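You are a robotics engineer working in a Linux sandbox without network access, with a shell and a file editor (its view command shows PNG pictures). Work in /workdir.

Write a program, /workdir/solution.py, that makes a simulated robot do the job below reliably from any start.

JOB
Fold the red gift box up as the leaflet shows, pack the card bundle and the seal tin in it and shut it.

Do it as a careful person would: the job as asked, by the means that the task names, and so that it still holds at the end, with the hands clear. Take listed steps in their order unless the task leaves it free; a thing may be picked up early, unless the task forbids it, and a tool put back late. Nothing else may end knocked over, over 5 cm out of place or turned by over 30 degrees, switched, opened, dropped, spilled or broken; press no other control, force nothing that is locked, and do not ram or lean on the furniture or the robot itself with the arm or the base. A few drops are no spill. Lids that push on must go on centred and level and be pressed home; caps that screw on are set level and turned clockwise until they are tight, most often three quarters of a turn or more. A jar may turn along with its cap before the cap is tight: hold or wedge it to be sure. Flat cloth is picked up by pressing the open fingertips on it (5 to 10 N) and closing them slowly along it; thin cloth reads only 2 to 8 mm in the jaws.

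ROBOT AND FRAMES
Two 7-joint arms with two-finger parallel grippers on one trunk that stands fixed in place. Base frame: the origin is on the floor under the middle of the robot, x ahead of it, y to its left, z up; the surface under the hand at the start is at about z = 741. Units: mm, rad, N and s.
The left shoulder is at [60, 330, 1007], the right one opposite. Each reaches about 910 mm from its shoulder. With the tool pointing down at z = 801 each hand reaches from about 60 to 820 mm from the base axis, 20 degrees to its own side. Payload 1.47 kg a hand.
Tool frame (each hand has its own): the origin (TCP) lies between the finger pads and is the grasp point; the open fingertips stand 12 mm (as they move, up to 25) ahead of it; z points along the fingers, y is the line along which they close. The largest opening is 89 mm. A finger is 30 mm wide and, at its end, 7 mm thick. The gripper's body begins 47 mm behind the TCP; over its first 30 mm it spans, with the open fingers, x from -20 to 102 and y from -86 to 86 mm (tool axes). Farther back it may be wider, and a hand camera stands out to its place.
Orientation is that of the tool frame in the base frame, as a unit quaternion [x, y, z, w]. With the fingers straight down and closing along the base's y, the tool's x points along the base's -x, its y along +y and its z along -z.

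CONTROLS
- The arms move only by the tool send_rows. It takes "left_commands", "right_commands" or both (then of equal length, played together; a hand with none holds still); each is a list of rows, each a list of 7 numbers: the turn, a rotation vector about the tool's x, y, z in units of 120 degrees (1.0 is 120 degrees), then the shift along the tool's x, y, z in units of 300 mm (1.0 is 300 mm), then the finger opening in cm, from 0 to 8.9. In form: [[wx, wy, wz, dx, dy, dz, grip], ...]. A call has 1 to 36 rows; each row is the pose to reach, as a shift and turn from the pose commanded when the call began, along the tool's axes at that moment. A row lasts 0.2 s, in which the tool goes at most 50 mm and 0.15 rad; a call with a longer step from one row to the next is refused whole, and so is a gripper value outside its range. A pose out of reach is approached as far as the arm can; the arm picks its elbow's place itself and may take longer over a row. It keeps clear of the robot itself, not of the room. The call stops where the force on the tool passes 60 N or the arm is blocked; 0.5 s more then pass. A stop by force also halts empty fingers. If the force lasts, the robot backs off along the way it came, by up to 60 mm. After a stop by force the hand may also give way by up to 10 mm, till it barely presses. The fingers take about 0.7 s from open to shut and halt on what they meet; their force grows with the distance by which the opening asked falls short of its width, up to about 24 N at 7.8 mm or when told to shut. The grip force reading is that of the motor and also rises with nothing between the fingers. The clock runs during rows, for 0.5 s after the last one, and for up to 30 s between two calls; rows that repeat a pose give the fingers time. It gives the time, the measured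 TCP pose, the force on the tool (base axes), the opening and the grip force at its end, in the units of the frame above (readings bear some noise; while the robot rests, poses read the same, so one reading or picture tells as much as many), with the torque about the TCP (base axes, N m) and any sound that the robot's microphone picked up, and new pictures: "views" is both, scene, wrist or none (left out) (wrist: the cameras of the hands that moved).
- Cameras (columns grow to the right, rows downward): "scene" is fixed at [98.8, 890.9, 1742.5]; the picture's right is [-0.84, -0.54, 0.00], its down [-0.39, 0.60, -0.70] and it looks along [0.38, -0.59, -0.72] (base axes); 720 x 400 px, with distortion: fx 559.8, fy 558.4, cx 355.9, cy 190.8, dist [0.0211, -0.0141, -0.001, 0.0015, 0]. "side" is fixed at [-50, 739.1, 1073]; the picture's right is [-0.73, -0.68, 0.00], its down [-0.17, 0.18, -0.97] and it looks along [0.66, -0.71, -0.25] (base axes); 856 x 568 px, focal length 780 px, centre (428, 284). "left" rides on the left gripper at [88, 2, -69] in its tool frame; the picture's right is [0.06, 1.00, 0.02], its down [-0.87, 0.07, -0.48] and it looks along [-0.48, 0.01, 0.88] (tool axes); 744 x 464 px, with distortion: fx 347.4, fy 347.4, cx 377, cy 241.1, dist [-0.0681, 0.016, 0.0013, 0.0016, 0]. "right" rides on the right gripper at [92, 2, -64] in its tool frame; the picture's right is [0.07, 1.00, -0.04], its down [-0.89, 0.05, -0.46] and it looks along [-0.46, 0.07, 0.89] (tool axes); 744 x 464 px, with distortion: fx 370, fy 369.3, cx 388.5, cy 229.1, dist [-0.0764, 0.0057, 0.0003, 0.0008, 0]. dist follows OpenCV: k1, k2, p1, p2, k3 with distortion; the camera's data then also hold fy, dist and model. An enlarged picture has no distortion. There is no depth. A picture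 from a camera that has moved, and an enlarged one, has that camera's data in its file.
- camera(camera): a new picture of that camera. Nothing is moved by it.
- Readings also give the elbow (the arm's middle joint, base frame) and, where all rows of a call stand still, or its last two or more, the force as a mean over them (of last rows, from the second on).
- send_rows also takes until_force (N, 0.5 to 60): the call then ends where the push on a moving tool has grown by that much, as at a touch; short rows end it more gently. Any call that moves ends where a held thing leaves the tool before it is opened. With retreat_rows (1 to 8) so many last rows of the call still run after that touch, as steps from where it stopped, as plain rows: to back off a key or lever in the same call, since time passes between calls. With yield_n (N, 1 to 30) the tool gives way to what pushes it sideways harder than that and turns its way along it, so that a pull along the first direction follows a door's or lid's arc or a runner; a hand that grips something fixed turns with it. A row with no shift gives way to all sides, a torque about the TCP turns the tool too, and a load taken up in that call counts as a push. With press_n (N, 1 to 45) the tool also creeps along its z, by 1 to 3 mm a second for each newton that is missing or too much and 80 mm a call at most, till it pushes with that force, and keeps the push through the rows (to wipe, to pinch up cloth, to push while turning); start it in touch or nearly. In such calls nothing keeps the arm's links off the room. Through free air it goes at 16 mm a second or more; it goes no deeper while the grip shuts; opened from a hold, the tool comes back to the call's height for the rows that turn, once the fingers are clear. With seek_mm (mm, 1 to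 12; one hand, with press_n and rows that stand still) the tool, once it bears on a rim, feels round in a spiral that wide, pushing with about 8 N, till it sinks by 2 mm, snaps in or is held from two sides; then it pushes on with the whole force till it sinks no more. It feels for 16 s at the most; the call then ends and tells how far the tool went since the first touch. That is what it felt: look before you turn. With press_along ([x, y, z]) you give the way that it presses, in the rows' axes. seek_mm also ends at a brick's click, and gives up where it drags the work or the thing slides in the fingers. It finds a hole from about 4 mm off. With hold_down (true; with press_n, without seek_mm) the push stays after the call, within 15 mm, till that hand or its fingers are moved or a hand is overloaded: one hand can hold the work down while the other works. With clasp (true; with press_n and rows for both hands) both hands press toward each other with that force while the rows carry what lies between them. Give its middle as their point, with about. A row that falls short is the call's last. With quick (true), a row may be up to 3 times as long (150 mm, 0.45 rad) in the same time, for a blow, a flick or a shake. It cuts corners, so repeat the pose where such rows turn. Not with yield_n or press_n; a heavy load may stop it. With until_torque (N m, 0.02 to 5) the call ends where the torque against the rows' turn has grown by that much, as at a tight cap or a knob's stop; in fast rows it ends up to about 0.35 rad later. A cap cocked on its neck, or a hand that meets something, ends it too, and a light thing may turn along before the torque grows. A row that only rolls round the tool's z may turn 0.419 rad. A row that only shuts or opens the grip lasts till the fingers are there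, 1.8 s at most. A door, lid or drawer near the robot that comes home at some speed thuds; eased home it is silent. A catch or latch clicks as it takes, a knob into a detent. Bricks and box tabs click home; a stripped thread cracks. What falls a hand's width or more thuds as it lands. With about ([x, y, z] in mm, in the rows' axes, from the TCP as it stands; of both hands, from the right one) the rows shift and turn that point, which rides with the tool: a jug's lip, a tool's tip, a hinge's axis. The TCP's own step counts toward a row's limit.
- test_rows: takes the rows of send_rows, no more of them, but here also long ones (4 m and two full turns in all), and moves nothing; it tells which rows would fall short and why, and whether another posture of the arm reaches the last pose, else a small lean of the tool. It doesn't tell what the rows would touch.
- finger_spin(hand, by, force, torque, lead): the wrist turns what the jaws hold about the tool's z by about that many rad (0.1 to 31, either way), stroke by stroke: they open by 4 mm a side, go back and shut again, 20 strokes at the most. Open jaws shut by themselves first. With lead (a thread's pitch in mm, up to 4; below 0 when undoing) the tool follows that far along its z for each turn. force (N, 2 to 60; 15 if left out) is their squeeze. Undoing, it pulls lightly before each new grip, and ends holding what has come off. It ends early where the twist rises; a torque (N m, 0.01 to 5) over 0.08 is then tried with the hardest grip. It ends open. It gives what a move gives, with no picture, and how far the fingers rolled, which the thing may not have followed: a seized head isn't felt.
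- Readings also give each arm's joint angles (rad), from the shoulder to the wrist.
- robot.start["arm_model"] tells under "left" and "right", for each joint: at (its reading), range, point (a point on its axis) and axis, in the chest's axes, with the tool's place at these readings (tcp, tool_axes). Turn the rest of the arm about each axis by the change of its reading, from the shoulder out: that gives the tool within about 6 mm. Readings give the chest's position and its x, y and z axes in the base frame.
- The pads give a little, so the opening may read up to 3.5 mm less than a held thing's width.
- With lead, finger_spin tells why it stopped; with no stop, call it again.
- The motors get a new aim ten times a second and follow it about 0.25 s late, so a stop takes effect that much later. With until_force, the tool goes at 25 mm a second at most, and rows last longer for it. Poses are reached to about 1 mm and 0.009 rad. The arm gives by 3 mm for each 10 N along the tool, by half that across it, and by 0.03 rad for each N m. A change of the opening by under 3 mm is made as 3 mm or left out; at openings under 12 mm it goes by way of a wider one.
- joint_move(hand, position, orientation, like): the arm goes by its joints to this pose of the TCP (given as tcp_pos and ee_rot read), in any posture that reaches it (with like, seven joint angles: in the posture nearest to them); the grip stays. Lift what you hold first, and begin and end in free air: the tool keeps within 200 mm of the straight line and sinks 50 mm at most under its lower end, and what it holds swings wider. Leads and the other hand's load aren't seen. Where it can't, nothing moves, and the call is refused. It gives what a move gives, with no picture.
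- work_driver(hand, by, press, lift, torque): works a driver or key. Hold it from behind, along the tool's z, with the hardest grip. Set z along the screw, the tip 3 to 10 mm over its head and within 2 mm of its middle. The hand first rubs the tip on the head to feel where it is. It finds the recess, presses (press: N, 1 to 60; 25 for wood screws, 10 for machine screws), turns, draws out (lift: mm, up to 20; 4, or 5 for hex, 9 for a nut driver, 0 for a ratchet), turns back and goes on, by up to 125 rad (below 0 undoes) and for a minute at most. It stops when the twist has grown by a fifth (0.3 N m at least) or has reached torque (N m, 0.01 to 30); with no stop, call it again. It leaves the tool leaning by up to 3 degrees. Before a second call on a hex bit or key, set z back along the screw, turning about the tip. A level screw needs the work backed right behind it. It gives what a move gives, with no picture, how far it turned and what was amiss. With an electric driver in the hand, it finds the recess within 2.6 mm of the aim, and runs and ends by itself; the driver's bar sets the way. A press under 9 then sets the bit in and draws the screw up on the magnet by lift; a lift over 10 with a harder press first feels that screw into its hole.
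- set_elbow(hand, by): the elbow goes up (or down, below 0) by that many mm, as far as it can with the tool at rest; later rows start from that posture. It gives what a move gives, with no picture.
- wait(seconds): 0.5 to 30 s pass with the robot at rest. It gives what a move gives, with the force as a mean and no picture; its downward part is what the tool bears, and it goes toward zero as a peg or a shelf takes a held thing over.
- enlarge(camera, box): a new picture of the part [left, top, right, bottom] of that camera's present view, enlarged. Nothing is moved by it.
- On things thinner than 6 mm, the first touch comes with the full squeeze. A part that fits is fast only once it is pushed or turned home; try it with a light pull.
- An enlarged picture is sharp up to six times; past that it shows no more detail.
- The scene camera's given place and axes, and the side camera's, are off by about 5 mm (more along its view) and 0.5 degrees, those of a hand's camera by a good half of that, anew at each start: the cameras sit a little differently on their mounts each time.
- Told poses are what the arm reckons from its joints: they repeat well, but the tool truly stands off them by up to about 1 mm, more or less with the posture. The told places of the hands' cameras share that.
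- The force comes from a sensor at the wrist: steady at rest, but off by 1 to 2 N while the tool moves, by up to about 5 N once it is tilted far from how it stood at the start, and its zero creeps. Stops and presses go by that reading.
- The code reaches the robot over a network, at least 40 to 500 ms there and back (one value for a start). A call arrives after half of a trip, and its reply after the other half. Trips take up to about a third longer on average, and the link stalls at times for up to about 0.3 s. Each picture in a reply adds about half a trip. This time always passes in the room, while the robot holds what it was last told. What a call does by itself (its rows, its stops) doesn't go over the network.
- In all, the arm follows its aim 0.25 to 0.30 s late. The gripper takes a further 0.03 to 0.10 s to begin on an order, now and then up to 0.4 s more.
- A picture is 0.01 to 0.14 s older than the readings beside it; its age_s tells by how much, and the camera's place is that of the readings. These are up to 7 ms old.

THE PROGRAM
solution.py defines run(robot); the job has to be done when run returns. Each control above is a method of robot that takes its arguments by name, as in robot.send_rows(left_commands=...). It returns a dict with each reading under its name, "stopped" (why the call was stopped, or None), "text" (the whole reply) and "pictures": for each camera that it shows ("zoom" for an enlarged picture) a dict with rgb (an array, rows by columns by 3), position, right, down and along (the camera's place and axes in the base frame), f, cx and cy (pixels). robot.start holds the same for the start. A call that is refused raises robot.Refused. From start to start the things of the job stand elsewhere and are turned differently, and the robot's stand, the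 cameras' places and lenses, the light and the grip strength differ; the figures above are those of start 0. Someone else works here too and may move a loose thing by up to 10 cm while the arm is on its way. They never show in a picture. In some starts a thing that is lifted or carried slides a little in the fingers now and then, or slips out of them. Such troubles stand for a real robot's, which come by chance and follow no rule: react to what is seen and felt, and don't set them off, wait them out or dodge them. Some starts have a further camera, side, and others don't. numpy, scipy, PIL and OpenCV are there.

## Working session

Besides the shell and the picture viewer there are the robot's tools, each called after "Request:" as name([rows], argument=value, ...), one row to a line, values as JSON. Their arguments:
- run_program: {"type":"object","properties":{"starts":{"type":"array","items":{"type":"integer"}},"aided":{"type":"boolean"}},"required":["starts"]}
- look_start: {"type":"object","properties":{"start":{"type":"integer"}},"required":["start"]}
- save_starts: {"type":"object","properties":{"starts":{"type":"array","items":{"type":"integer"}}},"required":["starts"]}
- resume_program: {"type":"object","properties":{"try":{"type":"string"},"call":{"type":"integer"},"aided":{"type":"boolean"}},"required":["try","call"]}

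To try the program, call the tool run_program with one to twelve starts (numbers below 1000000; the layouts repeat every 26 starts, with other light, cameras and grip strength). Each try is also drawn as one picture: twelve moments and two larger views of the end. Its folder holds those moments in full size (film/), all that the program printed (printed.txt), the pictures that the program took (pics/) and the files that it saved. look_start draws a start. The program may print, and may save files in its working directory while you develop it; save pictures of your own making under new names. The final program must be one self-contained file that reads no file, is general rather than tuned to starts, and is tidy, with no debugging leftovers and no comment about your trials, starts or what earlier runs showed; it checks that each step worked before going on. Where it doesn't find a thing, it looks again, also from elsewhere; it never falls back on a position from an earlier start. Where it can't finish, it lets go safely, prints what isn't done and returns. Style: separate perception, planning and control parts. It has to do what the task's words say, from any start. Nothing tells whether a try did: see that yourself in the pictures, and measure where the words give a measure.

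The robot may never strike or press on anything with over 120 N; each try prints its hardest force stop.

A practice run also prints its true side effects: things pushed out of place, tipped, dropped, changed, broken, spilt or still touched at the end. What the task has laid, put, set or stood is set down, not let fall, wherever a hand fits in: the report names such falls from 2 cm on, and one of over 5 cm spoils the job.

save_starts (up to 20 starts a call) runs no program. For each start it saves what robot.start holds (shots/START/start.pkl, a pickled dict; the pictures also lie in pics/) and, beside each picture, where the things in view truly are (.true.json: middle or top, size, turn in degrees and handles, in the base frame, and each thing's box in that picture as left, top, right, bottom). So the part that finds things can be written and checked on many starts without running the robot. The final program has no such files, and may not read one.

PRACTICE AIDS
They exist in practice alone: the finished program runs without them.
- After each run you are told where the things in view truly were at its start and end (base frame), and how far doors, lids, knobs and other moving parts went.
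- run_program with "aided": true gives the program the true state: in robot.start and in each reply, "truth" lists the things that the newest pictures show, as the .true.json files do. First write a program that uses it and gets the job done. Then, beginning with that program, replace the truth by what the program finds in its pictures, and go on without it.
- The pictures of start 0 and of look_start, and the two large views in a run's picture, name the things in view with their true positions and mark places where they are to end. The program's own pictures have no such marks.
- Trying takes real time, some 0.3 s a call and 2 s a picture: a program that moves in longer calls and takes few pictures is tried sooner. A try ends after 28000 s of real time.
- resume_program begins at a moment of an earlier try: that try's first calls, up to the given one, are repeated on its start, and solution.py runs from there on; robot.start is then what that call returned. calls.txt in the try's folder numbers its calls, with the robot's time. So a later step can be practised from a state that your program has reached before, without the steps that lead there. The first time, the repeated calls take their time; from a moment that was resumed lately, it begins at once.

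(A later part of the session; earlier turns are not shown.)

```bash
cd /workdir; cat dev/lib1.py
```

```text
SIGN={'left':1,'right':-1}; OTHER={'left':'right','right':'left'}
OUT={h:rot(Z,-90*SIGN[h])@DOWN for h in HANDS}
PX,PY=15.3,5.8
import pickle
DATA=[]
LOG=open('log.txt','w')
def log(*a): print(*a,file=LOG,flush=True)
def cs(a): return np.cos(np.radians(a)),np.sin(np.radians(a))
class Job:
    def __init__(s,robot,dims=None):
        s.robot=robot; s.A=Arms(robot); s.n=0
        r=robot.start if 'red gift box' in truth(robot.start) else robot.camera(camera='side')
        s.b=Box(r)
        if dims: s.b.H,s.b.o[2]=dims
        s.z0=s.b.o[2]
        global CAMS
        CAMS=r['pictures']
        if 'side' not in CAMS: CAMS=robot.camera(camera='side')['pictures']
    def look(s,tag,p=(0,0,30),w=110,refit=True):
        r=zoom(s.robot,s.b.P(p),w); s.n+=1
        cv2.imwrite(f'v{s.n:02d}_{tag}.jpg',r['pictures']['zoom']['rgb'][:,:,::-1])
        a=angles(r).replace(', 743.0]',']').replace('.0','').split(); old=getattr(s,'old',[]); s.old=a
        log('##',s.n,tag,'t',s.A.last['clock'],*a[1:5],*[x for x in a[5:] if x not in old])
        T=truth(r)
        if refit and 'red gift box' in T:
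            s.b.o[:2]=T['red gift box']['centre'][:2]; s.b.B=rot(Z,T['red gift box']['yaw']+90)
        return T
    def at(s,h,p,g,off=(0,0,0),lean=0,pitch=0,yaw=0):
        T=s.b.B@rot(Z,yaw)@rot(Y,pitch)@rot(X,-SIGN[h]*lean)
        return (s.b.P(p)-T@(np.array(off,float)-Z*tiplen(g)),T@OUT[h],g)
    def tip(s,h):
        p,R=s.A.meas(h); return s.b.B.T@(p+R[:,2]*tiplen(s.A.last[h+'_width'])-s.b.o)
    def F(s,h): return s.b.B.T@s.A.force(h)
    def go(s,tag='',**kw):
        r=s.A.move(**kw)
        DATA.append((tag,dict(s.A.cmd),{k:v for k,v in r.items() if k not in('pictures','truth')})); pickle.dump(DATA,open('data.pkl','wb'))
        extra=[l for l in r['text'].split('\n') if not l.startswith(('left_','right_','clock','chest','left joints','right joints'))]
        log(tag,*[f"| {h[0]} {s.tip(h)} F{s.F(h)} w{r[h+'_width']}" for h in HANDS],*extra)
        return r
    def one(s,h,path,tag='',**kw): return s.go(tag,**{h:path},**kw)
    def ready(s):
        s.go('ready',**{h:[(np.array([400,SIGN[h]*220,1000.]),rot(Z,SIGN[h]*a)@DOWN,60) for a in (0,90,180,270)] for h in HANDS},turn=0.14)
    def press(s,h,xy,g=60,force=20,z=3,lean=8,above=70,**kw):
        off=(0,SIGN[h]*PX,0)
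        p=s.at(h,(xy[0],xy[1]+off[1],z),g,off,lean,**kw)
        to=np.array([60,330*SIGN[h],0])-p[0]; to[2]=0; to/=np.linalg.norm(to)
        s.one(h,[(p[0]+Z*above,p[1],g),(p[0]+Z*10,p[1],g),(p[0]+Z*3,p[1],g),p,(p[0]+(0.35*to-Z)*force/1.7,p[1],g),(None,None,g)],'press',step=30)
        s.held=p
    def up(s,h,z=80,y=None,g=None):
        p,R=s.A.meas(h); g0=s.A.cmd[h][2]
        if abs(s.A.force(h)[2])>4: s.one(h,[(p,R,g0),(p+Z*4,R,g0),(p+Z*8,R,g0)],'off')
        q=p.copy(); q[2]=s.z0+25+z; s.one(h,[(q,R,g0)],'up',step=30)
        if s.A.last['stopped']: s.one(h,[(q,R,g0)],'up',step=30)
        if np.linalg.norm(s.A.meas(h)[0]-s.A.cmd[h][0])>2: s.A.sync(h)
        if y is not None: s.one(h,s.at(h,(0,SIGN[h]*y,z),g0 if g is None else g,lean=8),'up')
    def edger(s,h,out):
        if abs(out[0])>.5: return dict(g=70,off=out*35,pitch=3.5*out[0])
        return dict(g=0,off=-out*PX)
    def lift(s,h,hinge,out,r0,push,top=42):
        hinge=np.array(hinge,float); out=np.array(out,float); kw=s.edger(h,out)
        def arc(a,r,z=0): c,n=cs(a); return s.at(h,hinge+out*(r*c+n)+Z*(1.1+r*n-c+z),**kw)
        for attempt in range(3):
            pre=push/1.6
            s.one(h,[arc(0,r0+7,z) for z in (60,10,3,0)],'down')
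            s.one(h,[arc(0,r0-pre)]*2,'pre',step=2)
            a0=0
            for a in (4,20,top):
                s.one(h,[arc(t,r0-pre) for t in np.linspace(a0,a,5)]+[(None,None,kw['g'])],f'a{a}')
                c,n=cs(a); f=s.F(h)@(out*c+Z*n); a0=a
                if f<2: break
                pre+=np.clip((push-f)/1.8,-2,3)
            s.one(h,[arc(a*.6,r0-pre*.7),arc(a*.4,r0),arc(a*.4,r0+8)],'rel',step=6)
            if f>2: return
        assert False
    def pushup(s,h,hinge,out,r0,top=90,depth=8):
        hinge=np.array(hinge,float); out=np.array(out,float); kw=s.edger(h,out)
        def edge(a,e): c,n=cs(a); return s.at(h,hinge+out*(r0*c+1.5*n+e)+Z*max(1,1.5+r0*n-depth),**kw)
        return [edge(0,8)]+[edge(a,-1.5*cs(a)[0]) for a in np.linspace(0,top,10)]
    def over(s,h,hinge,out,r0,top,hold,lean=8):
        hinge=np.array(hinge,float); out=np.array(out,float); kw=s.edger(h,out)
        def face(a,r): c,n=cs(a); return s.at(h,hinge+out*(r*c+1.5*n)+Z*(1.5+r*n-1.5*c),**kw)
        s.one(h,s.pushup(h,hinge,out,r0,80)+[face(a,r0-10) for a in np.linspace(90,top,8)]+[(None,None,kw['g'])]*2,'over',step=10)
        s.A.last=s.robot.wait(seconds=hold)
        s.look('over',hinge+Z*20,refit=False)
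        s.one(h,[face(a,r0-10) for a in np.linspace(top,70,8)]+[face(70,r0+25)],'rel')
    def side(s,h,top=150,hold=8):
        b=s.b; k=SIGN[h]
        s.lift(h,(0,k*b.W/2,0),k*Y,b.H-1.5,12)
        s.over(h,(0,k*b.W/2,0),k*Y,b.H-1.5,top,hold)
    def swing(s,h,x0,e,y,r,push,top):
        k=SIGN[h]; off=(-e*PY,-k*PX,0); pre=push/1.6
        def arc(a,dy,z=0): c,n=cs(a); return s.at(h,(x0+e*(r*c+n),k*(y+dy),1.1+r*n-c+z),0,off)
        s.one(h,[arc(0,8,z) for z in (70,10,3,0)],'down')
        s.one(h,[arc(0,-pre)]*2,'pre',step=2); a0=0
        for a in (3,20,50,top):
            s.one(h,[arc(t,-pre) for t in np.linspace(a0,a,8)]+[(None,None,0)],f'a{a}')
            f=s.F(h)[1]*k; a0=a
            pre+=np.clip((push-f)/1.8,-2,3)
        s.one(h,[arc(t,-pre) for t in np.linspace(top,top*.55,6)]+[arc(top*.55,10)],'rel')
    def front(s,h):
        b=s.b; y=SIGN[h]*48; x0=-b.D/2; H=b.H
        s.swing(h,x0,-1,b.W/2-6.4,2*H-12,7,92); T=s.look('swung',refit=False)
        assert T['front wall']['now']>25
        s.up(OTHER[h],20); s.press(OTHER[h],(x0+H+85,-y),40,20,above=20); s.look('held')
        g=44; off=(g/2+PY,0,0)
        def P(x,z): return s.at(h,(x,y,z),g,off)
        r=2*H+6
        path=[s.at(h,(x0-150,y*2.2,60),g),P(x0-118,35)]+[P(x0-r*cs(a)[0]-9.5,r*cs(a)[1]-11) for a in range(25,86,10)]
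        s.one(h,path+[path[-1]],'raise'); s.look('raise',refit=False)
        path=[]
        for a in range(95,181,10):
            c,n=cs(a); e=1.5+max(0,7.4*n+8*c)
            path.append(P(x0-38*c-e*n,H+6+38*n-e*c))
        s.one(h,path+[path[-1]],'roll'); T=s.look('roll',refit=False)
        assert T['inner wall']['now']+T['wall top']['now']>45
        def Q(h,z,xo,xi): return s.at(h,(x0+(xo+xi)/2,SIGN[h]*48,z),max(0,xi-xo))
        t=s.tip(h); r=np.hypot(t[0]+g/2+PY-x0,t[2]-H-1.5)-14.5; log('r',r)
        path=[]
        for a in range(0,61,5):
            c,n=cs(a)
            path.append(Q(h,H+1.5-r*n+1.5*c-3.5*c,np.interp(a,[20,35],[-8,-1.5]),6.7+r*c+1.5*n))
        s.one(h,path[:7]+[path[6]],'arc30'); s.look('arc30',refit=False)
        s.one(h,path[7:]+[path[-1]],'arc'); s.look('arc',refit=False)
        o=OTHER[h]
        s.one(h,[(*s.A.meas(h),s.A.cmd[h][2])],'relax')
        s.up(o,H+12); s.look('free',refit=False)
        s.one(o,[Q(o,H+12,-15,50)]*2+[Q(o,6,-15,50)]*2,'straddle',step=15)
        s.one(o,[Q(o,6,-5,40),Q(o,6,-2,34),Q(o,6,-2,30),Q(o,6,-2,30),Q(o,6,-2,30)],'30'); s.look('30',refit=False)
        z=s.tip(h)[2]
        s.one(h,[Q(h,z,-4,28),Q(h,z,-6,34),Q(h,z,-8,42),Q(h,z,-8,42),Q(h,6,-8,42),Q(h,6,-8,42),Q(h,6,-2,34),Q(h,6,-2,30)],'free')
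        s.go('both',**{k:[Q(k,z,-1.5,g) for z,g in ((6,26),(6,22),(6.5,18),(7,14),(7,14))] for k in HANDS}); s.look('14',refit=False)
        s.go('pinch',**{k:[Q(k,8,3.3,3.3)]*4 for k in HANDS}); s.look('pinch',refit=False)
        s.go('seat',**{k:[Q(k,4,3.3,3.3)]*2 for k in HANDS}); s.look('seat',refit=False)
        s.go('open',**{k:[Q(k,7,-12,18)]*4+[Q(k,70,-12,18)] for k in HANDS})
    def ear(s,h,e,top=150):
        b=s.b; k=SIGN[h]; g=0; x0=e*(b.D/2-3.3); r=36
        def pt(a,z=9):
            c,n=cs(a); N=np.array([e*n,k*c,0]); u=np.array([e*c,-k*n,0])
            P=np.array([x0,k*b.W/2,z])+r*u+N*(1.5+max(PX*abs(c)+PY*abs(n),8*abs(c)+13.2*abs(n)))
            return s.at(h,P,g,lean=3)
        s.one(h,[pt(-35,70),pt(-35)]+[pt(a) for a in np.linspace(-10,top,14)]+[pt(top)]*6,'ear')
        s.one(h,[pt(a) for a in np.linspace(top,50,8)]+[pt(50,70)],'rel')
    def pusher(s,h,hinge,yaw):
        k=SIGN[h]; hinge=np.array(hinge,float); out=rot(Z,yaw)@(k*Y); off=(0,-k*PX,0)
        return out,lambda u,z: s.at(h,hinge+out*u+Z*z,0,off,yaw=yaw)
    def prise(s,h,hinge,r0,top,yaw=0,push=11):
        out,P=s.pusher(h,hinge,yaw)
        to=P(r0,0)[0]-[60,330*SIGN[h],0]; to[2]=0; dz=-0.45*push*(s.b.B@out)@to/np.linalg.norm(to) if yaw else 0
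        def arc(a,pre):
            c,n=cs(a); return P(r0*c+n-pre*(1-a/100),1.6+r0*n-c+dz*(pre>0))
        for attempt in range(3):
            pre=push/1.4
            s.one(h,[P(r0+7,z) for z in (60,10,3,1.1)],'down')
            s.one(h,[P(r0,1.0)]+[P(r0-pre,1.0+dz)]*2,'pre',step=3)
            pre+=np.clip((push-s.F(h)@out)/1.3,-4,4)
            s.one(h,[P(r0-pre,0.8+dz)]+[arc(a*top,pre) for a in (.05,.1,.2,.3,.45,.6,.8,1,1)],'lift')
            f=s.F(h)@out
            s.one(h,[arc(top*.6,pre*.7),arc(top*.4,0),arc(top*.4,-9)],'rel',step=12)
            if f>2: return
        assert False
    def fold(s,h,hinge,r0,top,hold,yaw=0,lap=9,pre=4):
        out,P=s.pusher(h,hinge,yaw); r=r0-lap
        def edge(a): c,n=cs(a); return P(r0*c+1.5*n-pre,max(1.1,1.5+r0*n-lap))
        def face(a,r): c,n=cs(a); return P(r*c-n,1.5+r*n-.5*c)
        a0=np.degrees(lap/r0)*.6
        s.one(h,[P(r0+7,5),P(r0+7,1.1)]+[edge(a) for a in np.linspace(a0,85,12)]+[face(a,r) for a in np.linspace(95,top,int(top-95)//12+2)]+[face(top,r)],'over')
        s.A.last=s.robot.wait(seconds=hold); log('held',s.F(h))
        s.look('over',np.array(hinge)+Z*30,refit=False)
        s.one(h,[face(a,r) for a in np.linspace(top,top*.4,7)]+[face(top*.4,r0+25)],'rel')
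    def shut(s,h):
        b=s.b; H=b.H; L=b.D-9.6; o=OTHER[h]; k=SIGN[h]; x0=-b.D/2
        def G(x,z,yaw=k*90,pitch=-35): return s.at(o,(x0+x,0,z),80,(0,k*PX,0),yaw=-yaw,lean=-pitch)
        s.one(o,[s.at(o,(-80,-k*170,150),80,yaw=k*a) for a in (0,90,180,270)]+[G(-40,120),G(-25,H-10),G(-2,H-10)],'stop')
        g=min(80,L-45); r=g+2*PY+5
        def P(x,z,g=0,pitch=0): return s.at(h,(x,0,z),g,(-g/2-PY,0,0),pitch=pitch)
        def corner(f):
            t=f+9
            return P(b.D/2+H*cs(f)[0]+L*cs(t)[0]+8,1.5+H*cs(f)[1]+L*cs(t)[1]-(L-r))
        def lid(t,g=0,pitch=0,dz=0): c,n=cs(t); return P(b.D/2-r*n+1.5*c-1.5+max(0,7.4*c-8*n),1.5+H+r*c+1.5*n+dz,g,pitch)
        x=b.D/2+(H+L)*.76
        s.one(h,[P(x,160),P(x,85)],'behind')
        s.one(h,[corner(f) for f in np.linspace(38,80,10)]+[lid(t) for t in np.linspace(8,66,10)]+[lid(66)],'raise'); s.look('raise',(30,0,70),130,refit=False)
        s.one(h,[lid(66,g*u,24*u) for u in np.linspace(.1,1,10)]+[lid(66,g,24)],'spread')
        def hold(t,d): c,n=cs(t); return s.at(h,(b.D/2-5*n-1.5-.35*d,0,1.5+H+5*c+1.5*n-d),g,(g/2+PY,0,0),pitch=91-t)
        s.one(h,[hold(66,6)]*2,'hold'); s.look('hold',refit=False)
        def T(t,a): return G(b.D-L*cs(t)[1]-23*cs(t+a)[1]+1.5*cs(t+a)[0],1.5+H+L*cs(t)[0]+23*cs(t+a)[0]+1.5*cs(t+a)[1],pitch=-30)
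        s.one(o,[G(-40,H-10),G(-40,H+60),T(66,25)]+[T(66,a) for a in np.linspace(35,112,9)]+[T(66,112)],'tuck'); s.look('tuck',refit=False)
        s.go('in',**{h:[hold(t,6) for t in (68,70,72,74,74)],o:[T(t,178-t) for t in (68,70,72,74,74)]}); s.look('in',refit=False)
        s.one(o,[G(-25,H+18),G(-25,H-10),G(-2,H-10)],'back'); s.look('back',refit=False)
        s.one(h,[hold(t,6) for t in np.linspace(76,92,8)]+[hold(92,6)],'home'); s.look('home',refit=False)
        s.A.last=s.robot.wait(seconds=5)
        s.one(h,[hold(92,d) for d in (3,0,-3,-6,-10,-15,-40,-40)],'off'); s.look('off',refit=False)
        s.up(h,120); s.A.last=s.robot.wait(seconds=10); s.look('end',refit=False)
    def scoop(s,h,y,a,dy=0):
        b=s.b; k=SIGN[h]; r=b.H+0.65*(b.D-9.6); c,n=cs(a)
        return s.at(h,(b.D/2+r*c+1.5*n+12,k*(y-12+dy),r*n-27),0,yaw=-90*k,pitch=-43)
```

```bash
cd /workdir; cat dev/e4.py; echo -------; cat dev/e5.py; echo -------; cat dev/e8.py; echo ------; cat dev/show.py; echo -----; cat dev/vis.py
```

```text
def run(robot):
    J=Job(robot); b=J.b; A=J.A
    J.ready()
    J.press('right',(20,0),80,16,lean=0)
    p,R,g=A.cmd['right']; o=np.array([450,30,b.o[2]]); T=b.B.T
    m=A.meas('right')[0]
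    J.one('right',(o+T@(m-b.o)+p-m,T@R,g),'slide',step=6,turn=0.03)
    J.up('right'); J.look('slid')
    for h in HANDS:
        o=OTHER[h]
        J.up(h,y=150,g=0)
        J.press(o,(0,-SIGN[h]*48),60,28)
        J.side(h,hold=10 if h=='left' else 30); J.look('side')
    for h in HANDS[::-1]:
        o=OTHER[h]
        if h=='left':
            J.up(h,y=150,g=0); J.press(o,(10,-SIGN[h]*48),60,28)
        J.ear(h,-1,145); J.look('ear')
    J.front('left'); J.look('front')
    for h in HANDS:
        o=OTHER[h]
        if h=='right':
            J.up(h,y=150,g=0); J.press(o,(-10,-SIGN[h]*48),40,12)
        J.ear(h,1,150); J.look('ear')
    J.up('left')
-------
def run(robot):
    J=Job(robot,(48,741)); b=J.b; A=J.A
    J.front('left'); T=J.look('front')
    assert T['front wall']['now']>80
    for h in HANDS:
        o=OTHER[h]
        J.up(h,y=150,g=0); J.press(o,(-10,-SIGN[h]*48),40,12)
        J.ear(h,1,157); J.look('ear')
    J.up('left')
-------
def run(robot):
    J=Job(robot,(48,741)); b=J.b; A=J.A; H=b.H; x0=-b.D/2
    J.look('start')
    J.up('left',y=170,g=0)
    h='right'
    J.one(h,[J.at(h,(x0+5,0,z),0) for z in (80,80,80,80,H+8,H+4)],'over')
    J.one(h,[J.at(h,(x0+2,-2,H-8),0)]*3,'seat',step=2); J.look('seat')
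    def G(z,g): return J.at('right',(x0+3.3,0,z),g)
    J.one(h,[G(H+12,0)],'up')
    J.one(h,[G(H+12,30)]*3+[G(14,30)]+[G(14,0)]*3,'pinch')
    b.o[:2]=400,30; b.B=np.eye(3)
    J.one(h,[G(14.5,0),G(90,0)],'drag',step=10,turn=.05)
    xl=b.D/2+H; yw=b.W/2-4.5; L=b.D-9.6; xt=xl+L
    def away(h,z=80):
        J.up(h,z); J.one(h,J.at(h,(xl+80,SIGN[h]*170,z),0,lean=8),'up')
    h='left'
    J.one(h,[J.scoop(h,yw+40,45,60),J.scoop(h,yw+40,21,40),J.scoop(h,yw+40,21)],'under'); J.look('under',(100,0,50),130,refit=False)
    J.one('right',[G(20,0),G(14,0),G(10,0),G(10,0)],'lower',step=12); J.look('lower',(100,0,50),130,refit=False)
    J.one(h,[J.scoop(h,yw+40,a) for a in np.linspace(21,98,14)]+[J.scoop(h,yw+40,98)],'swing'); J.look('swing',(100,0,50),130,refit=False)
    J.one(h,[J.scoop(h,yw+40,a) for a in np.linspace(98,30,8)]+[J.scoop(h,yw+40,30,40),J.at(h,(150,200,190),60,lean=14)],'rel'); T=J.look('swung',(100,0,50),130)
    assert T['back wall']['now']>25
    def flat(a): c,n=cs(a); return J.at(h,(b.D/2+(H+116)*c-1.5*n,55,1.5+(H+116)*n+1.5*c),60,(36,PX,0),lean=14)
    J.one(h,[J.at(h,(120,40,190),60,lean=14)]+[flat(a) for a in np.linspace(55,3,12)],'flat')
    J.press('left',(xl+80,40),60,30,lean=14,above=10); J.look('flat',(100,0,50),130)
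    J.one('right',[G(14,0),G(14,50),G(14,50),G(14,50)],'open'); J.look('open',(100,0,50),130,refit=False)
    J.up('right',170); J.look('tilt',(100,0,50),130,refit=False)
    for h in HANDS[::-1]:
        o=OTHER[h]; k=SIGN[h]
        away(h,170 if h=='right' else 80)
        if h=='left': J.press(o,(xl+80,-k*40),60,30,lean=14)
        J.prise(h,(xl+85,k*yw,0),40,45); J.fold(h,(xl+85,k*yw,0),40,155,4); J.look('wing',(150,0,20),refit=False)
    J.up('right'); J.press('right',(xl+42,-45),56,30,lean=14)
    J.prise('left',(xt,45,0),40,45,-90,13); J.fold('left',(xt,45,0),40,96,.5,-90); J.look('tuck',(150,0,20),refit=False)
    J.up('left',150); J.up('right',150); J.look('end',(100,0,50),130,refit=False)
    J.look('start')
    def G(z,g): return J.at('right',(x0+3.3,0,z),g)
    h='right'
    J.one(h,[G(150,30),G(H+12,30),G(H+12,30),G(14,30)]+[G(14,0)]*3,'pinch')
    J.one(h,[G(14.5,0),G(70,0)],'lift',step=15); b.o[:2]=440,20; b.B=np.eye(3); J.one(h,[G(70,0)]*2,'carry',step=15)
    y=b.W/2-3
    h='left'
    J.one(h,[J.scoop(h,y,45,90),J.scoop(h,y,21,40),J.scoop(h,y,21)],'under')
    J.one('right',[G(20,0),G(14,0),G(10,0),G(10,0)],'lower',step=12)
    J.one(h,[J.scoop(h,y,a) for a in np.linspace(21,100,14)]+[J.scoop(h,y,100)]*8,'swing'); J.look('swing',(100,0,50),130,refit=False)
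    J.one(h,[J.scoop(h,y,a) for a in np.linspace(98,30,8)]+[J.scoop(h,y,30,40),J.at(h,(250,170,120),60,yaw=-90)],'rel')
    J.one('right',[G(14,0),G(14,34),G(14,34),G(14,34),G(100,34)],'open'); T=J.look('swung',(100,0,50),130)
    T=truth(robot.camera(camera='scene'))
    for h,name,dest,yaw in (('left','card bundle',(8,36),-90),('right','seal tin',(8,-34),0)):
        t=T[name]; c=b.B.T@(np.array(t['centre'])-b.o); w=min(t['size'][:2]); k=SIGN[h]
        a=(t['yaw']-90+180)%180-180 if h=='left' else 0
        J.one(OTHER[h],J.at(OTHER[h],(0,-k*220,150),80),'up')
        J.one(h,[J.at(h,(c[0],c[1],z),w+26,yaw=a) for z in (160,40,4,4)]+[J.at(h,(c[0],c[1],4),w-5,yaw=a)]*3,'grip')
        J.one(h,[J.at(h,(c[0],c[1],100),w-5,yaw=a)]+[J.at(h,(*dest,z),w-5,yaw=yaw) for z in (100,100,20,10,6.5,6.5)],'put',step=30)
        J.one(h,[J.at(h,(*dest,7),w+7,yaw=yaw)]*3+[J.at(h,(*dest,120),w+7,yaw=yaw)],'let'); J.look('packed',(30,0,30))
    J.one('left',J.at('left',(215,200,160),0),'up')
    J.shut('left')
------
import sys,glob,cv2,numpy as np,os
d=sorted(glob.glob('/workdir/runs/*'))[-1] if len(sys.argv)<2 or sys.argv[1]=='-' else glob.glob(f'/workdir/runs/{sys.argv[1]}*')[0]
print(d); os.system('date')
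for f in glob.glob(d+'/**/log.txt',recursive=True): print(''.join(l for l in open(f) if not l.startswith(('up','off','rel','down','ready')) or 'reach' in l or 'force' in l))
fs=sorted(glob.glob(d+'/**/v*.jpg',recursive=True))
if len(sys.argv)>2: fs=[f for f in fs if int(os.path.basename(f)[1:3]) in eval(sys.argv[2])]
ims=[]
n=2 if len(fs)<=4 else 3
for f in fs:
    i=cv2.resize(cv2.imread(f),(1260//n,840//n),interpolation=cv2.INTER_AREA); i=(255*(i/255.)**0.75).astype('uint8'); cv2.putText(i,os.path.basename(f)[:-4],(5,20),0,.6,(0,255,255),2); ims.append(i)
while len(ims)%n: ims.append(ims[0]*0)
cv2.imwrite('/tmp/m.png',np.zeros((8,8,3),'uint8'))
if ims: cv2.imwrite('/tmp/m.png',np.vstack([np.hstack(ims[k:k+n]) for k in range(0,len(ims),n)]))
-----
import json,numpy as np,cv2,glob
def load(path):
    c=json.load(open(path.replace('.png','.json'))); 
    c={k:(np.array(v) if isinstance(v,list) else v) for k,v in c.items()}
    c['rgb']=cv2.imread(path)[:,:,::-1].copy(); return c
def project(c,P):
    d=np.asarray(P,float)-c['position']; z=d@c['along']; x=d@c['right']/z; y=d@c['down']/z
    if c.get('dist') is not None:
        k1,k2,p1,p2,k3=c['dist']; r=x*x+y*y; g=1+k1*r+k2*r*r+k3*r**3
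        x,y=x*g+2*p1*x*y+p2*(r+2*x*x),y*g+p1*(r+2*y*y)+2*p2*x*y
    return np.stack([c['cx']+c['f']*x,c['cy']+c.get('fy',c['f'])*y],-1)
def rect(c,o,ex,ey,xr,yr,s):
    xs=np.arange(xr[0],xr[1],1/s); ys=np.arange(yr[1],yr[0],-1/s)
    P=o+xs[None,:,None]*ex+ys[:,None,None]*ey
    uv=project(c,P).astype(np.float32)
    return cv2.remap(c['rgb'],uv[...,0]-0.5,uv[...,1]-0.5,cv2.INTER_CUBIC)
```

View /workdir/start0/pics/000_scene.png

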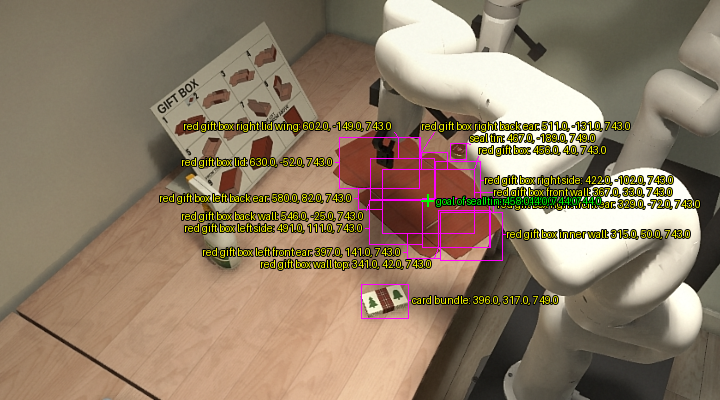

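View /workdir/start0/pics/000_left.png

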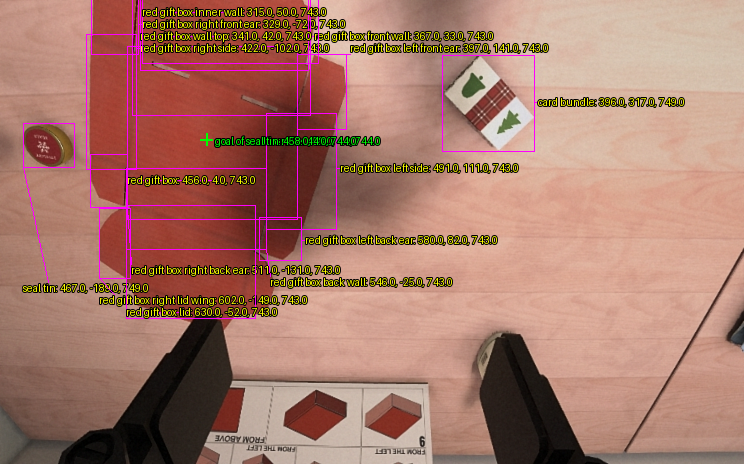

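View /workdir/start0/pics/000_right.png

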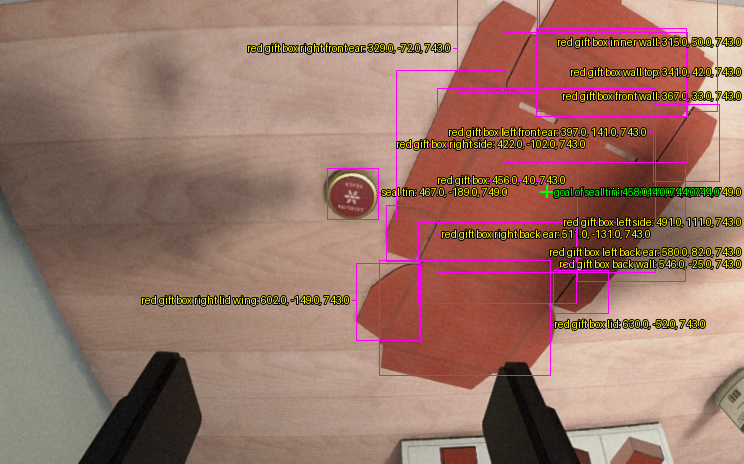

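View /workdir/start0/pics/000_side.png

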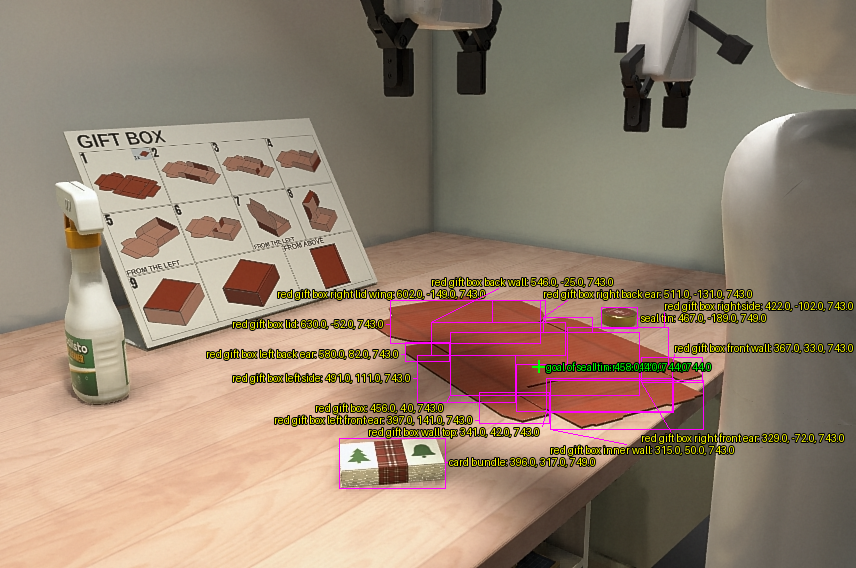

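```bash
cd /workdir; ls runs; ls runs/028*; ls shots shots/1 shots/1/pics; cat shots/1/pics/*scene.true.json | head -c 6000
```

```text
002_start0
003_start0
004_start0
005_start0
006_start0
007_start0
008_start0
009_start0
010_start0
011_start0
012_start0
013_start0
014_start0
015_start0
016_start0
017_start0
018_start0
019_start0
020_start0
021_start0
022_start0
023_start0
024_start0
025_start0
026_start0
027_start0
028_start0
calls.txt
data.pkl
film
film.png
log.txt
pics
printed.txt
solution.py
v01_start.jpg
v02_seat.jpg
v03_under.jpg
v04_lower.jpg
v05_swing.jpg
v06_swung.jpg
v07_flat.jpg
v08_open.jpg
v09_tilt.jpg
v10_over.jpg
v11_wing.jpg
v12_over.jpg
v13_wing.jpg
v14_over.jpg
v15_tuck.jpg
v16_end.jpg
v17_start.jpg
v18_swing.jpg
v19_swung.jpg
v20_packed.jpg
v21_packed.jpg
v22_raise.jpg
v23_hold.jpg
v24_tuck.jpg
v25_in.jpg
v26_back.jpg
v27_home.jpg
v28_off.jpg
v29_end.jpg
shots:
0
1
10
11
12
2
3
4
5
6
7
8
9

shots/1:
pics
start.pkl

shots/1/pics:
000_left.json
000_left.png
000_left.true.json
000_right.json
000_right.png
000_right.true.json
000_scene.json
000_scene.png
000_scene.true.json
000_side.json
000_side.png
000_side.true.json
{"time_s": 0.0, "things": [{"name": "red gift box", "centre": [486.0, -21.0, 738.0], "size": [177.0, 117.0, 3.0], "yaw": -74.0, "tilt": 0, "foot_top_z": [736.0, 739.0], "box": [359, 235, 426, 290]}, {"name": "card bundle", "centre": [534.0, 280.0, 744.0], "size": [86.0, 48.0, 16.0], "yaw": 27.0, "tilt": 0, "foot_top_z": [736.0, 752.0], "box": [305, 284, 312, 297]}, {"name": "red gift box inside", "top": [488.0, -20.0, 739.0], "size": [150.0, 80.0], "yaw": -74.0}, {"name": "seal tin", "centre": [488.0, -236.0, 745.0], "size": [46.0, 46.0, 17.0], "yaw": -62.0, "tilt": 0, "foot_top_z": [736.0, 753.0], "box": [444, 228, 459, 242]}, {"name": "red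 gift box right front ear", "centre": [433.0, -151.0, 738.0], "handles": [[409.0, -154.0, 738.0]], "moves": "turns", "axis": [-0.27, 0.96, 0.0], "pivot": [464.0, -143.0, 738.0], "now": -0.0, "shut_open": [90.0, 0.0], "box": [426, 249, 447, 269]}, {"name": "red gift box right side", "centre": [517.0, -128.0, 738.0], "moves": "turns", "axis": [-0.96, -0.27, 0.0], "pivot": [510.0, -106.0, 738.0], "now": 0.0, "shut_open": [90.0, 0.0], "box": [401, 228, 434, 256]}, {"name": "red gift box front wall", "centre": [408.0, -43.0, 738.0], "moves": "turns", "axis": [-0.27, 0.96, 0.0], "pivot": [430.0, -37.0, 738.0], "now": -0.0, "shut_open": [90.0, 0.0], "box": [385, 257, 437, 300]}, {"name": "red gift box wall top", "centre": [383.0, -50.0, 738.0], "moves": "turns", "axis": [-0.27, 0.96, 0.0], "pivot": [387.0, -49.0, 738.0], "now": -0.0, "shut_open": [90.0, 0.0], "box": [395, 267, 437, 300]}, {"name": "red gift box inner wall", "centre": [359.0, -57.0, 738.0], "handles": [[345.0, -61.0, 738.0]], "moves": "turns", "axis": [-0.27, 0.96, 0.0], "pivot": [380.0, -51.0, 738.0], "now": -0.0, "shut_open": [90.0, 0.0], "box": [397, 268, 446, 310]}, {"name": "red gift box right back ear", "centre": [594.0, -105.0, 738.0], "handles": [[611.0, -97.0, 738.0]], "moves": "turns", "axis": [0.27, -0.96, 0.0], "pivot": [570.0, -113.0, 738.0], "now": 0.0, "shut_open": [90.0, 0.0], "box": [390, 220, 409, 235]}, {"name": "red gift box back wall", "centre": [564.0, 1.0, 738.0], "moves": "turns", "axis": [0.27, -0.96, 0.0], "pivot": [543.0, -5.0, 738.0], "now": -0.0, "shut_open": [90.0, 0.0], "box": [349, 226, 400, 266]}, {"name": "red gift box left side", "centre": [456.0, 86.0, 738.0], "moves": "turns", "axis": [0.96, 0.27, 0.0], "pivot": [462.0, 64.0, 738.0], "now": 0.0, "shut_open": [90.0, 0.0], "box":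 [349, 267, 384, 298]}, {"name": "red gift box left front ear", "centre": [372.0, 62.0, 738.0], "handles": [[351.0, 47.0, 738.0]], "moves": "turns", "axis": [-0.27, 0.96, 0.0], "pivot": [402.0, 71.0, 738.0], "now": -0.0, "shut_open": [90.0, 0.0], "box": [374, 290, 398, 310]}, {"name": "red gift box left back ear", "centre": [533.0, 108.0, 738.0], "handles": [[554.0, 105.0, 738.0]], "moves": "turns", "axis": [0.27, -0.96, 0.0], "pivot": [509.0, 102.0, 738.0], "now": 0.0, "shut_open": [90.0, 0.0], "box": [340, 257, 358, 274]}, {"name": "red gift box right lid wing", "centre": [668.0, -73.0, 738.0], "handles": [[681.0, -83.0, 738.0]], "moves": "turns", "axis": [-0.96, -0.27, 0.0], "pivot": [661.0, -58.0, 738.0], "now": 0.0, "shut_open": [90.0, 0.0], "box": [369, 206, 390, 226]}, {"name": "red gift box lid", "centre": [637.0, 22.0, 738.0], "moves": "turns", "axis": [0.27, -0.96, 0.0], "pivot": [586.0, 8.0, 738.0], "now": -0.0, "shut_open": [90.0, 0.0], "box": [334, 208, 388, 254]}]}
```

```bash
cd /workdir; tail -3 runs/028*/calls.txt | cut -c1-200; cat runs/028*/log.txt | cut -c1-220 | grep -v '^up\|^off\|^down' | head -150
```

```text
207 443.3 s send_rows
208 453.9 s wait
209 454.0 s enlarge
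## 1 start t 218.6 [461, 27] -95 0 bw=0 fw=90 iw=100 lbe=83 lfe=90 ls=89 l=0 rbe=86 rfe=90 rlw=0 rs=89 wt=79
over | l [  0.  170.   80.2] F[-0.2 -0.4  0.1] w0.0 | r [-64.8   0.9  51.9] F[-0.3  0.3  0.8] w0.0
seat | l [ -0.2 170.   80.3] F[-0.2 -0.5  0.2] w0.0 | r [-64.6   0.4  50.9] F[-0.8 -2.4 18.2] w0.0 heard: click, click
## 2 seat t 226.4 [461, 27] -95 0 iw=95 llw=0 wt=84
pinch | l [  0.  170.   80.1] F[ 0.1 -0.4  0.2] w0.0 | r [-66.8   0.4  13.9] F[-0.   0.2  0. ] w9.5
drag | l [ 75.8 166.4  80.2] F[ 0.  -0.2  0. ] w0.0 | r [-66.5   0.6  89.7] F[ 0.1  0.1 -0.2] w9.5
under | l [206.5 111.5  20.5] F[ 0.2 -1.4  0.7] w0.0 | r [-66.5   0.5  89.2] F[-0.1  0.  -0.2] w9.5
## 3 under t 239.1 [400, 28, 818] -90 iw=96 lf=0 wt=85
lower | l [206.9 112.7  19.9] F[0.5 0.1 0. ] w0.0 | r [-65.7   0.9  13.8] F[-1.4 -3.4  9.2] w9.5
## 4 lower t 241.7 [401, 27, 745] -91 2 llw=3 l=6
swing | l [ 65.8 113.5 104.7] F[3.2 0.1 0.1] w0.0 | r [-66.7   1.7  13.7] F[-2.7 -2.9 10. ] w9.5
## 5 swing t 245.5 [400, 29, 745] -90 bw=91 lbe=90 llw=9 l=14 rbe=90
rel | l [149.8 200.4 189.2] F[ 0.2 -0.7  0.3] w60.0 | r [-65.6   1.9  13.2] F[ 0.3 -1.7  6.6] w9.5
## 6 swung t 251.4 [401, 30] -90 0 bw=37 lbe=84 llw=2 l=0 rbe=86
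flat | l [198.3  39.6  14.7] F[ 0.  -0.2  0.3] w60.0 | r [-66.7   1.4  12.8] F[ 0.1 -1.6  7.4] w9.5
press | l [198.3  39.8   6.9] F[-3.1 -0.5 24.4] w62.5 | r [-67.    1.6  12.7] F[ 0.3 -0.9  7.3] w9.5
## 7 flat t 258.2 [401, 29] -90 0 bw=0 lbe=83 lf=0
open | l [198.3  40.8   6.8] F[-3.  -0.4 24.1] w62.5 | r [-66.8   0.2  14.1] F[-0.1  0.   0.2] w50.0
## 8 open t 259.9 [401, 29, 748] -90 4 bw=4 fw=89 iw=94
## 9 tilt t 262.0 [401, 29, 748] -90 llw=1 rbe=86 rlw=0
pre | l [198.3  40.8   6.8] F[-3.1 -0.4 24. ] w62.5 | r [ 202.5 -138.6    0.8] F[-2.5 -8.6  3.1] w0.0
lift | l [198.3  40.8   6.8] F[-3.3 -0.4 24.3] w62.5 | r [ 202.1 -122.9   29.2] F[ 0.  -0.2  0.1] w0.0
rel | l [198.3  40.8   6.8] F[-3.  -0.6 23.8] w62.5 | r [ 202.8 -145.3   13. ] F[ 0.1  0.2 -0.1] w0.0
pre | l [198.3  40.8   6.8] F[-3.2 -0.4 24. ] w62.5 | r [ 202.2 -138.6    0.3] F[-2.8 -8.7  3.2] w0.0
lift | l [198.4  40.9   6.8] F[-3.2 -0.5 24.3] w62.5 | r [ 202.5 -126.8   27.8] F[-0.6 -4.7 -0.7] w0.0
rel | l [198.4  40.9   6.8] F[-3.1 -0.6 24.2] w62.5 | r [ 202.2 -144.9   12.8] F[-0.1  0.   0.3] w0.0
over | l [198.4  40.9   6.8] F[-2.9 -0.3 24.1] w62.5 | r [203.2 -70.5  17.5] F[-0.6 -2.6  2.6] w0.0
held [ 0.5 -0.7  2.9]
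## 10 over t 291.4 [401, 29, 748] -90 ls=89 rlw=155 rs=89
rel | l [198.4  40.9   6.8] F[-3.1 -0.5 24.1] w62.5 | r [ 202.8 -128.4   58. ] F[-0.2  0.2  0.4] w0.0
## 11 wing t 294.6 [401, 29, 748] -90 rlw=90
press | l [197.6 170.4  80.2] F[-0.1 -0.2 -0.1] w0.0 | r [197.7 -40.1   6.2] F[-3.6 -1.  23.6] w62.5
pre | l [202.4 136.7   1. ] F[-2.4  6.6  1.9] w0.0 | r [197.7 -40.1   6.2] F[-3.5 -1.1 23.5] w62.5
lift | l [202.4 126.1  28.4] F[-0.1  4.9 -1.6] w0.0 | r [197.8 -40.1   6.2] F[-3.8 -1.1 23.9] w62.5
rel | l [202.3 144.5  13.1] F[-0.3 -0.3 -0.3] w0.0 | r [197.8 -40.2   6.2] F[-3.6 -1.  23.9] w62.5
over | l [203.3  70.1  16.8] F[-1.4  2.3  2.2] w0.0 | r [197.8 -40.2   6.2] F[-3.6 -1.  23.5] w62.5
held [-0.2  1.2  2.3]
## 12 over t 319.4 [401, 29, 751] -90 6 bw=6 llw=155 rfe=90
rel | l [202.8 128.4  59.4] F[ 0.3  0.1 -0.2] w0.0 | r [197.8 -40.1   6.2] F[-3.4 -0.9 23.7] w62.5
## 13 wing t 322.0 [401, 29, 751] -90 llw=90
press | l [202.7 128.8  58.8] F[ 0.2  0.2 -0.3] w0.0 | r [159.6 -45.3   5.7] F[-3.3 -1.4 24. ] w58.8
pre | l [300.9  46.9   1.3] F[10.1 -0.3  2.8] w0.0 | r [159.1 -45.    5.7] F[-4.1 -1.2 23.9] w58.8
lift | l [290.5  48.7  26.5] F[7.1 1.7 0.7] w0.0 | r [158.3 -44.7   5.7] F[-4.5 -1.3 24.2] w58.8
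rel | l [310.1  45.4  13.6] F[ 0.2  0.  -0.1] w0.0 | r [158.2 -44.7   5.8] F[-4.5 -1.4 24.1] w58.8
over | l [261.3  45.5  35. ] F[2.5 0.3 1.7] w0.0 | r [158.3 -44.7   5.8] F[-4.3 -1.2 24.2] w58.8
held [2.6 0.4 1.8]
## 14 over t 343.9 [399, 27, 752] -89 7 bw=7 lf=90
rel | l [314.5  45.9  41.2] F[-0.1 -0.3 -0.4] w0.0 | r [158.3 -44.7   5.7] F[-4.4 -0.7 24.2] w58.8
## 15 tuck t 346.4 [399, 27, 752] -89 lf=48
## 16 end t 350.9 [398, 27] -89 0 bw=8 lf=47 wt=85
## 17 start t 350.9 [398, 27] -89 0
pinch | l [319.1  43.5 151.1] F[-0.1  0.  -0.2] w0.0 | r [-66.7  -0.3  13.8] F[0.  0.1 0.2] w9.5
lift | l [319.4  43.4 150.7] F[-0.1  0.3 -0.2] w0.0 | r [-67.7  -0.4  70.6] F[-0.  -0.1 -0.3] w9.5
carry | l [276.6  56.  150.8] F[-0.2 -0.1 -0.2] w0.0 | r [-66.9  -0.4  70.4] F[-0.2  0.1 -0.4] w9.5
under | l [206.   75.1  20.8] F[ 0.5 -0.5  0.7] w0.0 | r [-67.2  -0.6  70.1] F[-0.2 -0.5 -0.3] w9.5
lower | l [206.1  75.   21. ] F[ 0.1 -1.2  0.5] w0.0 | r [-66.8  -0.3  13.8] F[-0.6  0.1  5.7] w9.5
swing | l [ 61.   75.2 103.7] F[ 3.  -0.4  1.3] w0.0 | r [-67.6   1.2  13.5] F[-3.4 -3.4  6.7] w9.5
## 18 swing t 370.3 [439, 21, 744] -89 1 bw=91 fw=90 iw=96 lbe=90 lfe=90 l=23
rel | l [249.9 172.2 120.1] F[-0.1 -0.2  0. ] w60.0 | r [-66.4   1.   13.4] F[-0.2 -0.9  5.2] w9.5
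open | l [249.8 172.1 119.8] F[-0.3 -0.1 -0.2] w60.0 | r [-67.4  -0.9 100.2] F[-0.1  0.   0.1] w33.5
## 19 swung t 376.6 [439, 20] -90 0 bw=41 fw=89 iw=94 lbe=85 rbe=86
grip | l [-43.3 297.8   3.9] F[ 0.5  0.1 -0.2] w48.5 | r [  -0.6 -220.6  151.1] F[0.1 0.7 0.2] w80.5
put | l [ 7.9 37.   7.1] F[ 0.1  0.  -0.6] w48.5 | r [  -0.5 -220.6  151.1] F[0.1 0.4 0.7] w80.5
let | l [  7.6  37.3 119.7] F[-0.1  0.3 -0.1] w54.8 | r [  -0.5 -220.6  151.1] F[0.2 0.  0.4] w80.5
## 20 packed t 389.5 [439, 20] -90 0 l=8
grip | l [ -0.5 221.1 149.1] F[ 0.2  0.2 -0.2] w79.5 | r [  27.6 -209.9    5.3] F[ 0.2  0.  -0.1] w47.2
put | l [ -0.5 221.1 149.1] F[ 0.2  0.2 -0.1] w79.5 | r [  7.5 -34.9   7.5] F[-0.2  0.2  0.1] w47.2
let | l [ -0.5 221.1 149. ] F[ 0.2  0.1 -0.2] w79.5 | r [  7.2 -35.  120.3] F[-0.1  0.1  0.2] w55.2
## 21 packed t 401.3 [439, 20] -90 0 rlw=90
stop | l [214.5 201.9 159.8] F[ 0.   0.5 -0.3] w0.0 | r [-85.2  -1.1  29.8] F[-0.4 -0.1  0.1] w80.0
behind | l [216.8   1.6  93. ] F[ 9.  -0.6  7.5] w0.0 | r [-88.4  -0.3  30.1] F[-5.  -0.2  1.3] w80.8
raise | l [-13.8   1.1  90.3] F[0.9 0.3 0.6] w0.0 | r [-85.6  -0.8  30.4] F[-1.  -0.3 -0.2] w80.5
## 22 raise t 421.8 [437, 20] -90 0 bw=90 llw=90 l=65 lf=48
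spread | l [22.8  1.3 71.9] F[ 1.4 -0.4  2.6] w79.5 | r [-85.2  -0.8  30.2] F[-0.4 -0.2  0.5] w80.0
hold | l [24.1  1.2 69.7] F[4.1 0.2 6.5] w81.2 | r [-85.8  -0.8  30.3] F[-1.   0.1  0.2] w80.5
## 23 hold t 425.9 [437, 20] -90 0 bw=91 lbe=90 l=66 rbe=90
tuck | l [22.6  1.  69.1] F[0.7 0.  3.1] w80.0 | r [-124.1   -0.7   84. ] F[-0.2  0.   0.1] w80.0 stopped in row 3 (left hand): the held thing left the tool; the commanded pose is now the measured one
## 24 tuck t 427.6 [435, 20] -90 0 bw=90 ls=89
in | l [22.3  0.5 65.3] F[ 2.6 -0.5  5.2] w80.5 | r [-71.7   0.   54.1] F[-3.6  0.3 -0.5] w80.5
## 25 in t 429.7 [436, 19] -90 0 bw=86 lbe=89 lfe=90 l=78 lf=97 rbe=89
back | l [22.   0.7 65.1] F[2.6 0.6 5.2] w80.5 | r [-86.3   0.5  29.7] F[-6.1 -1.2  3.3] w80.8
## 26 back t 431.1 [436, 20] -90 0 fw=90 lf=93
home | l [19.1  0.4 49.4] F[0.7 1.  5. ] w80.0 | r [-85.    0.3  29.1] F[-2.4  0.2  0.2] w80.0
## 27 home t 433.9 [437, 19] -90 0 bw=88 lbe=90 llw=89 l=95 lf=85 rbe=90 rlw=89
## 28 off t 442.0 [439, 19] -90 0 fw=89
## 29 end t 453.9 [439, 19] -90 0 ls=90 rs=90
```

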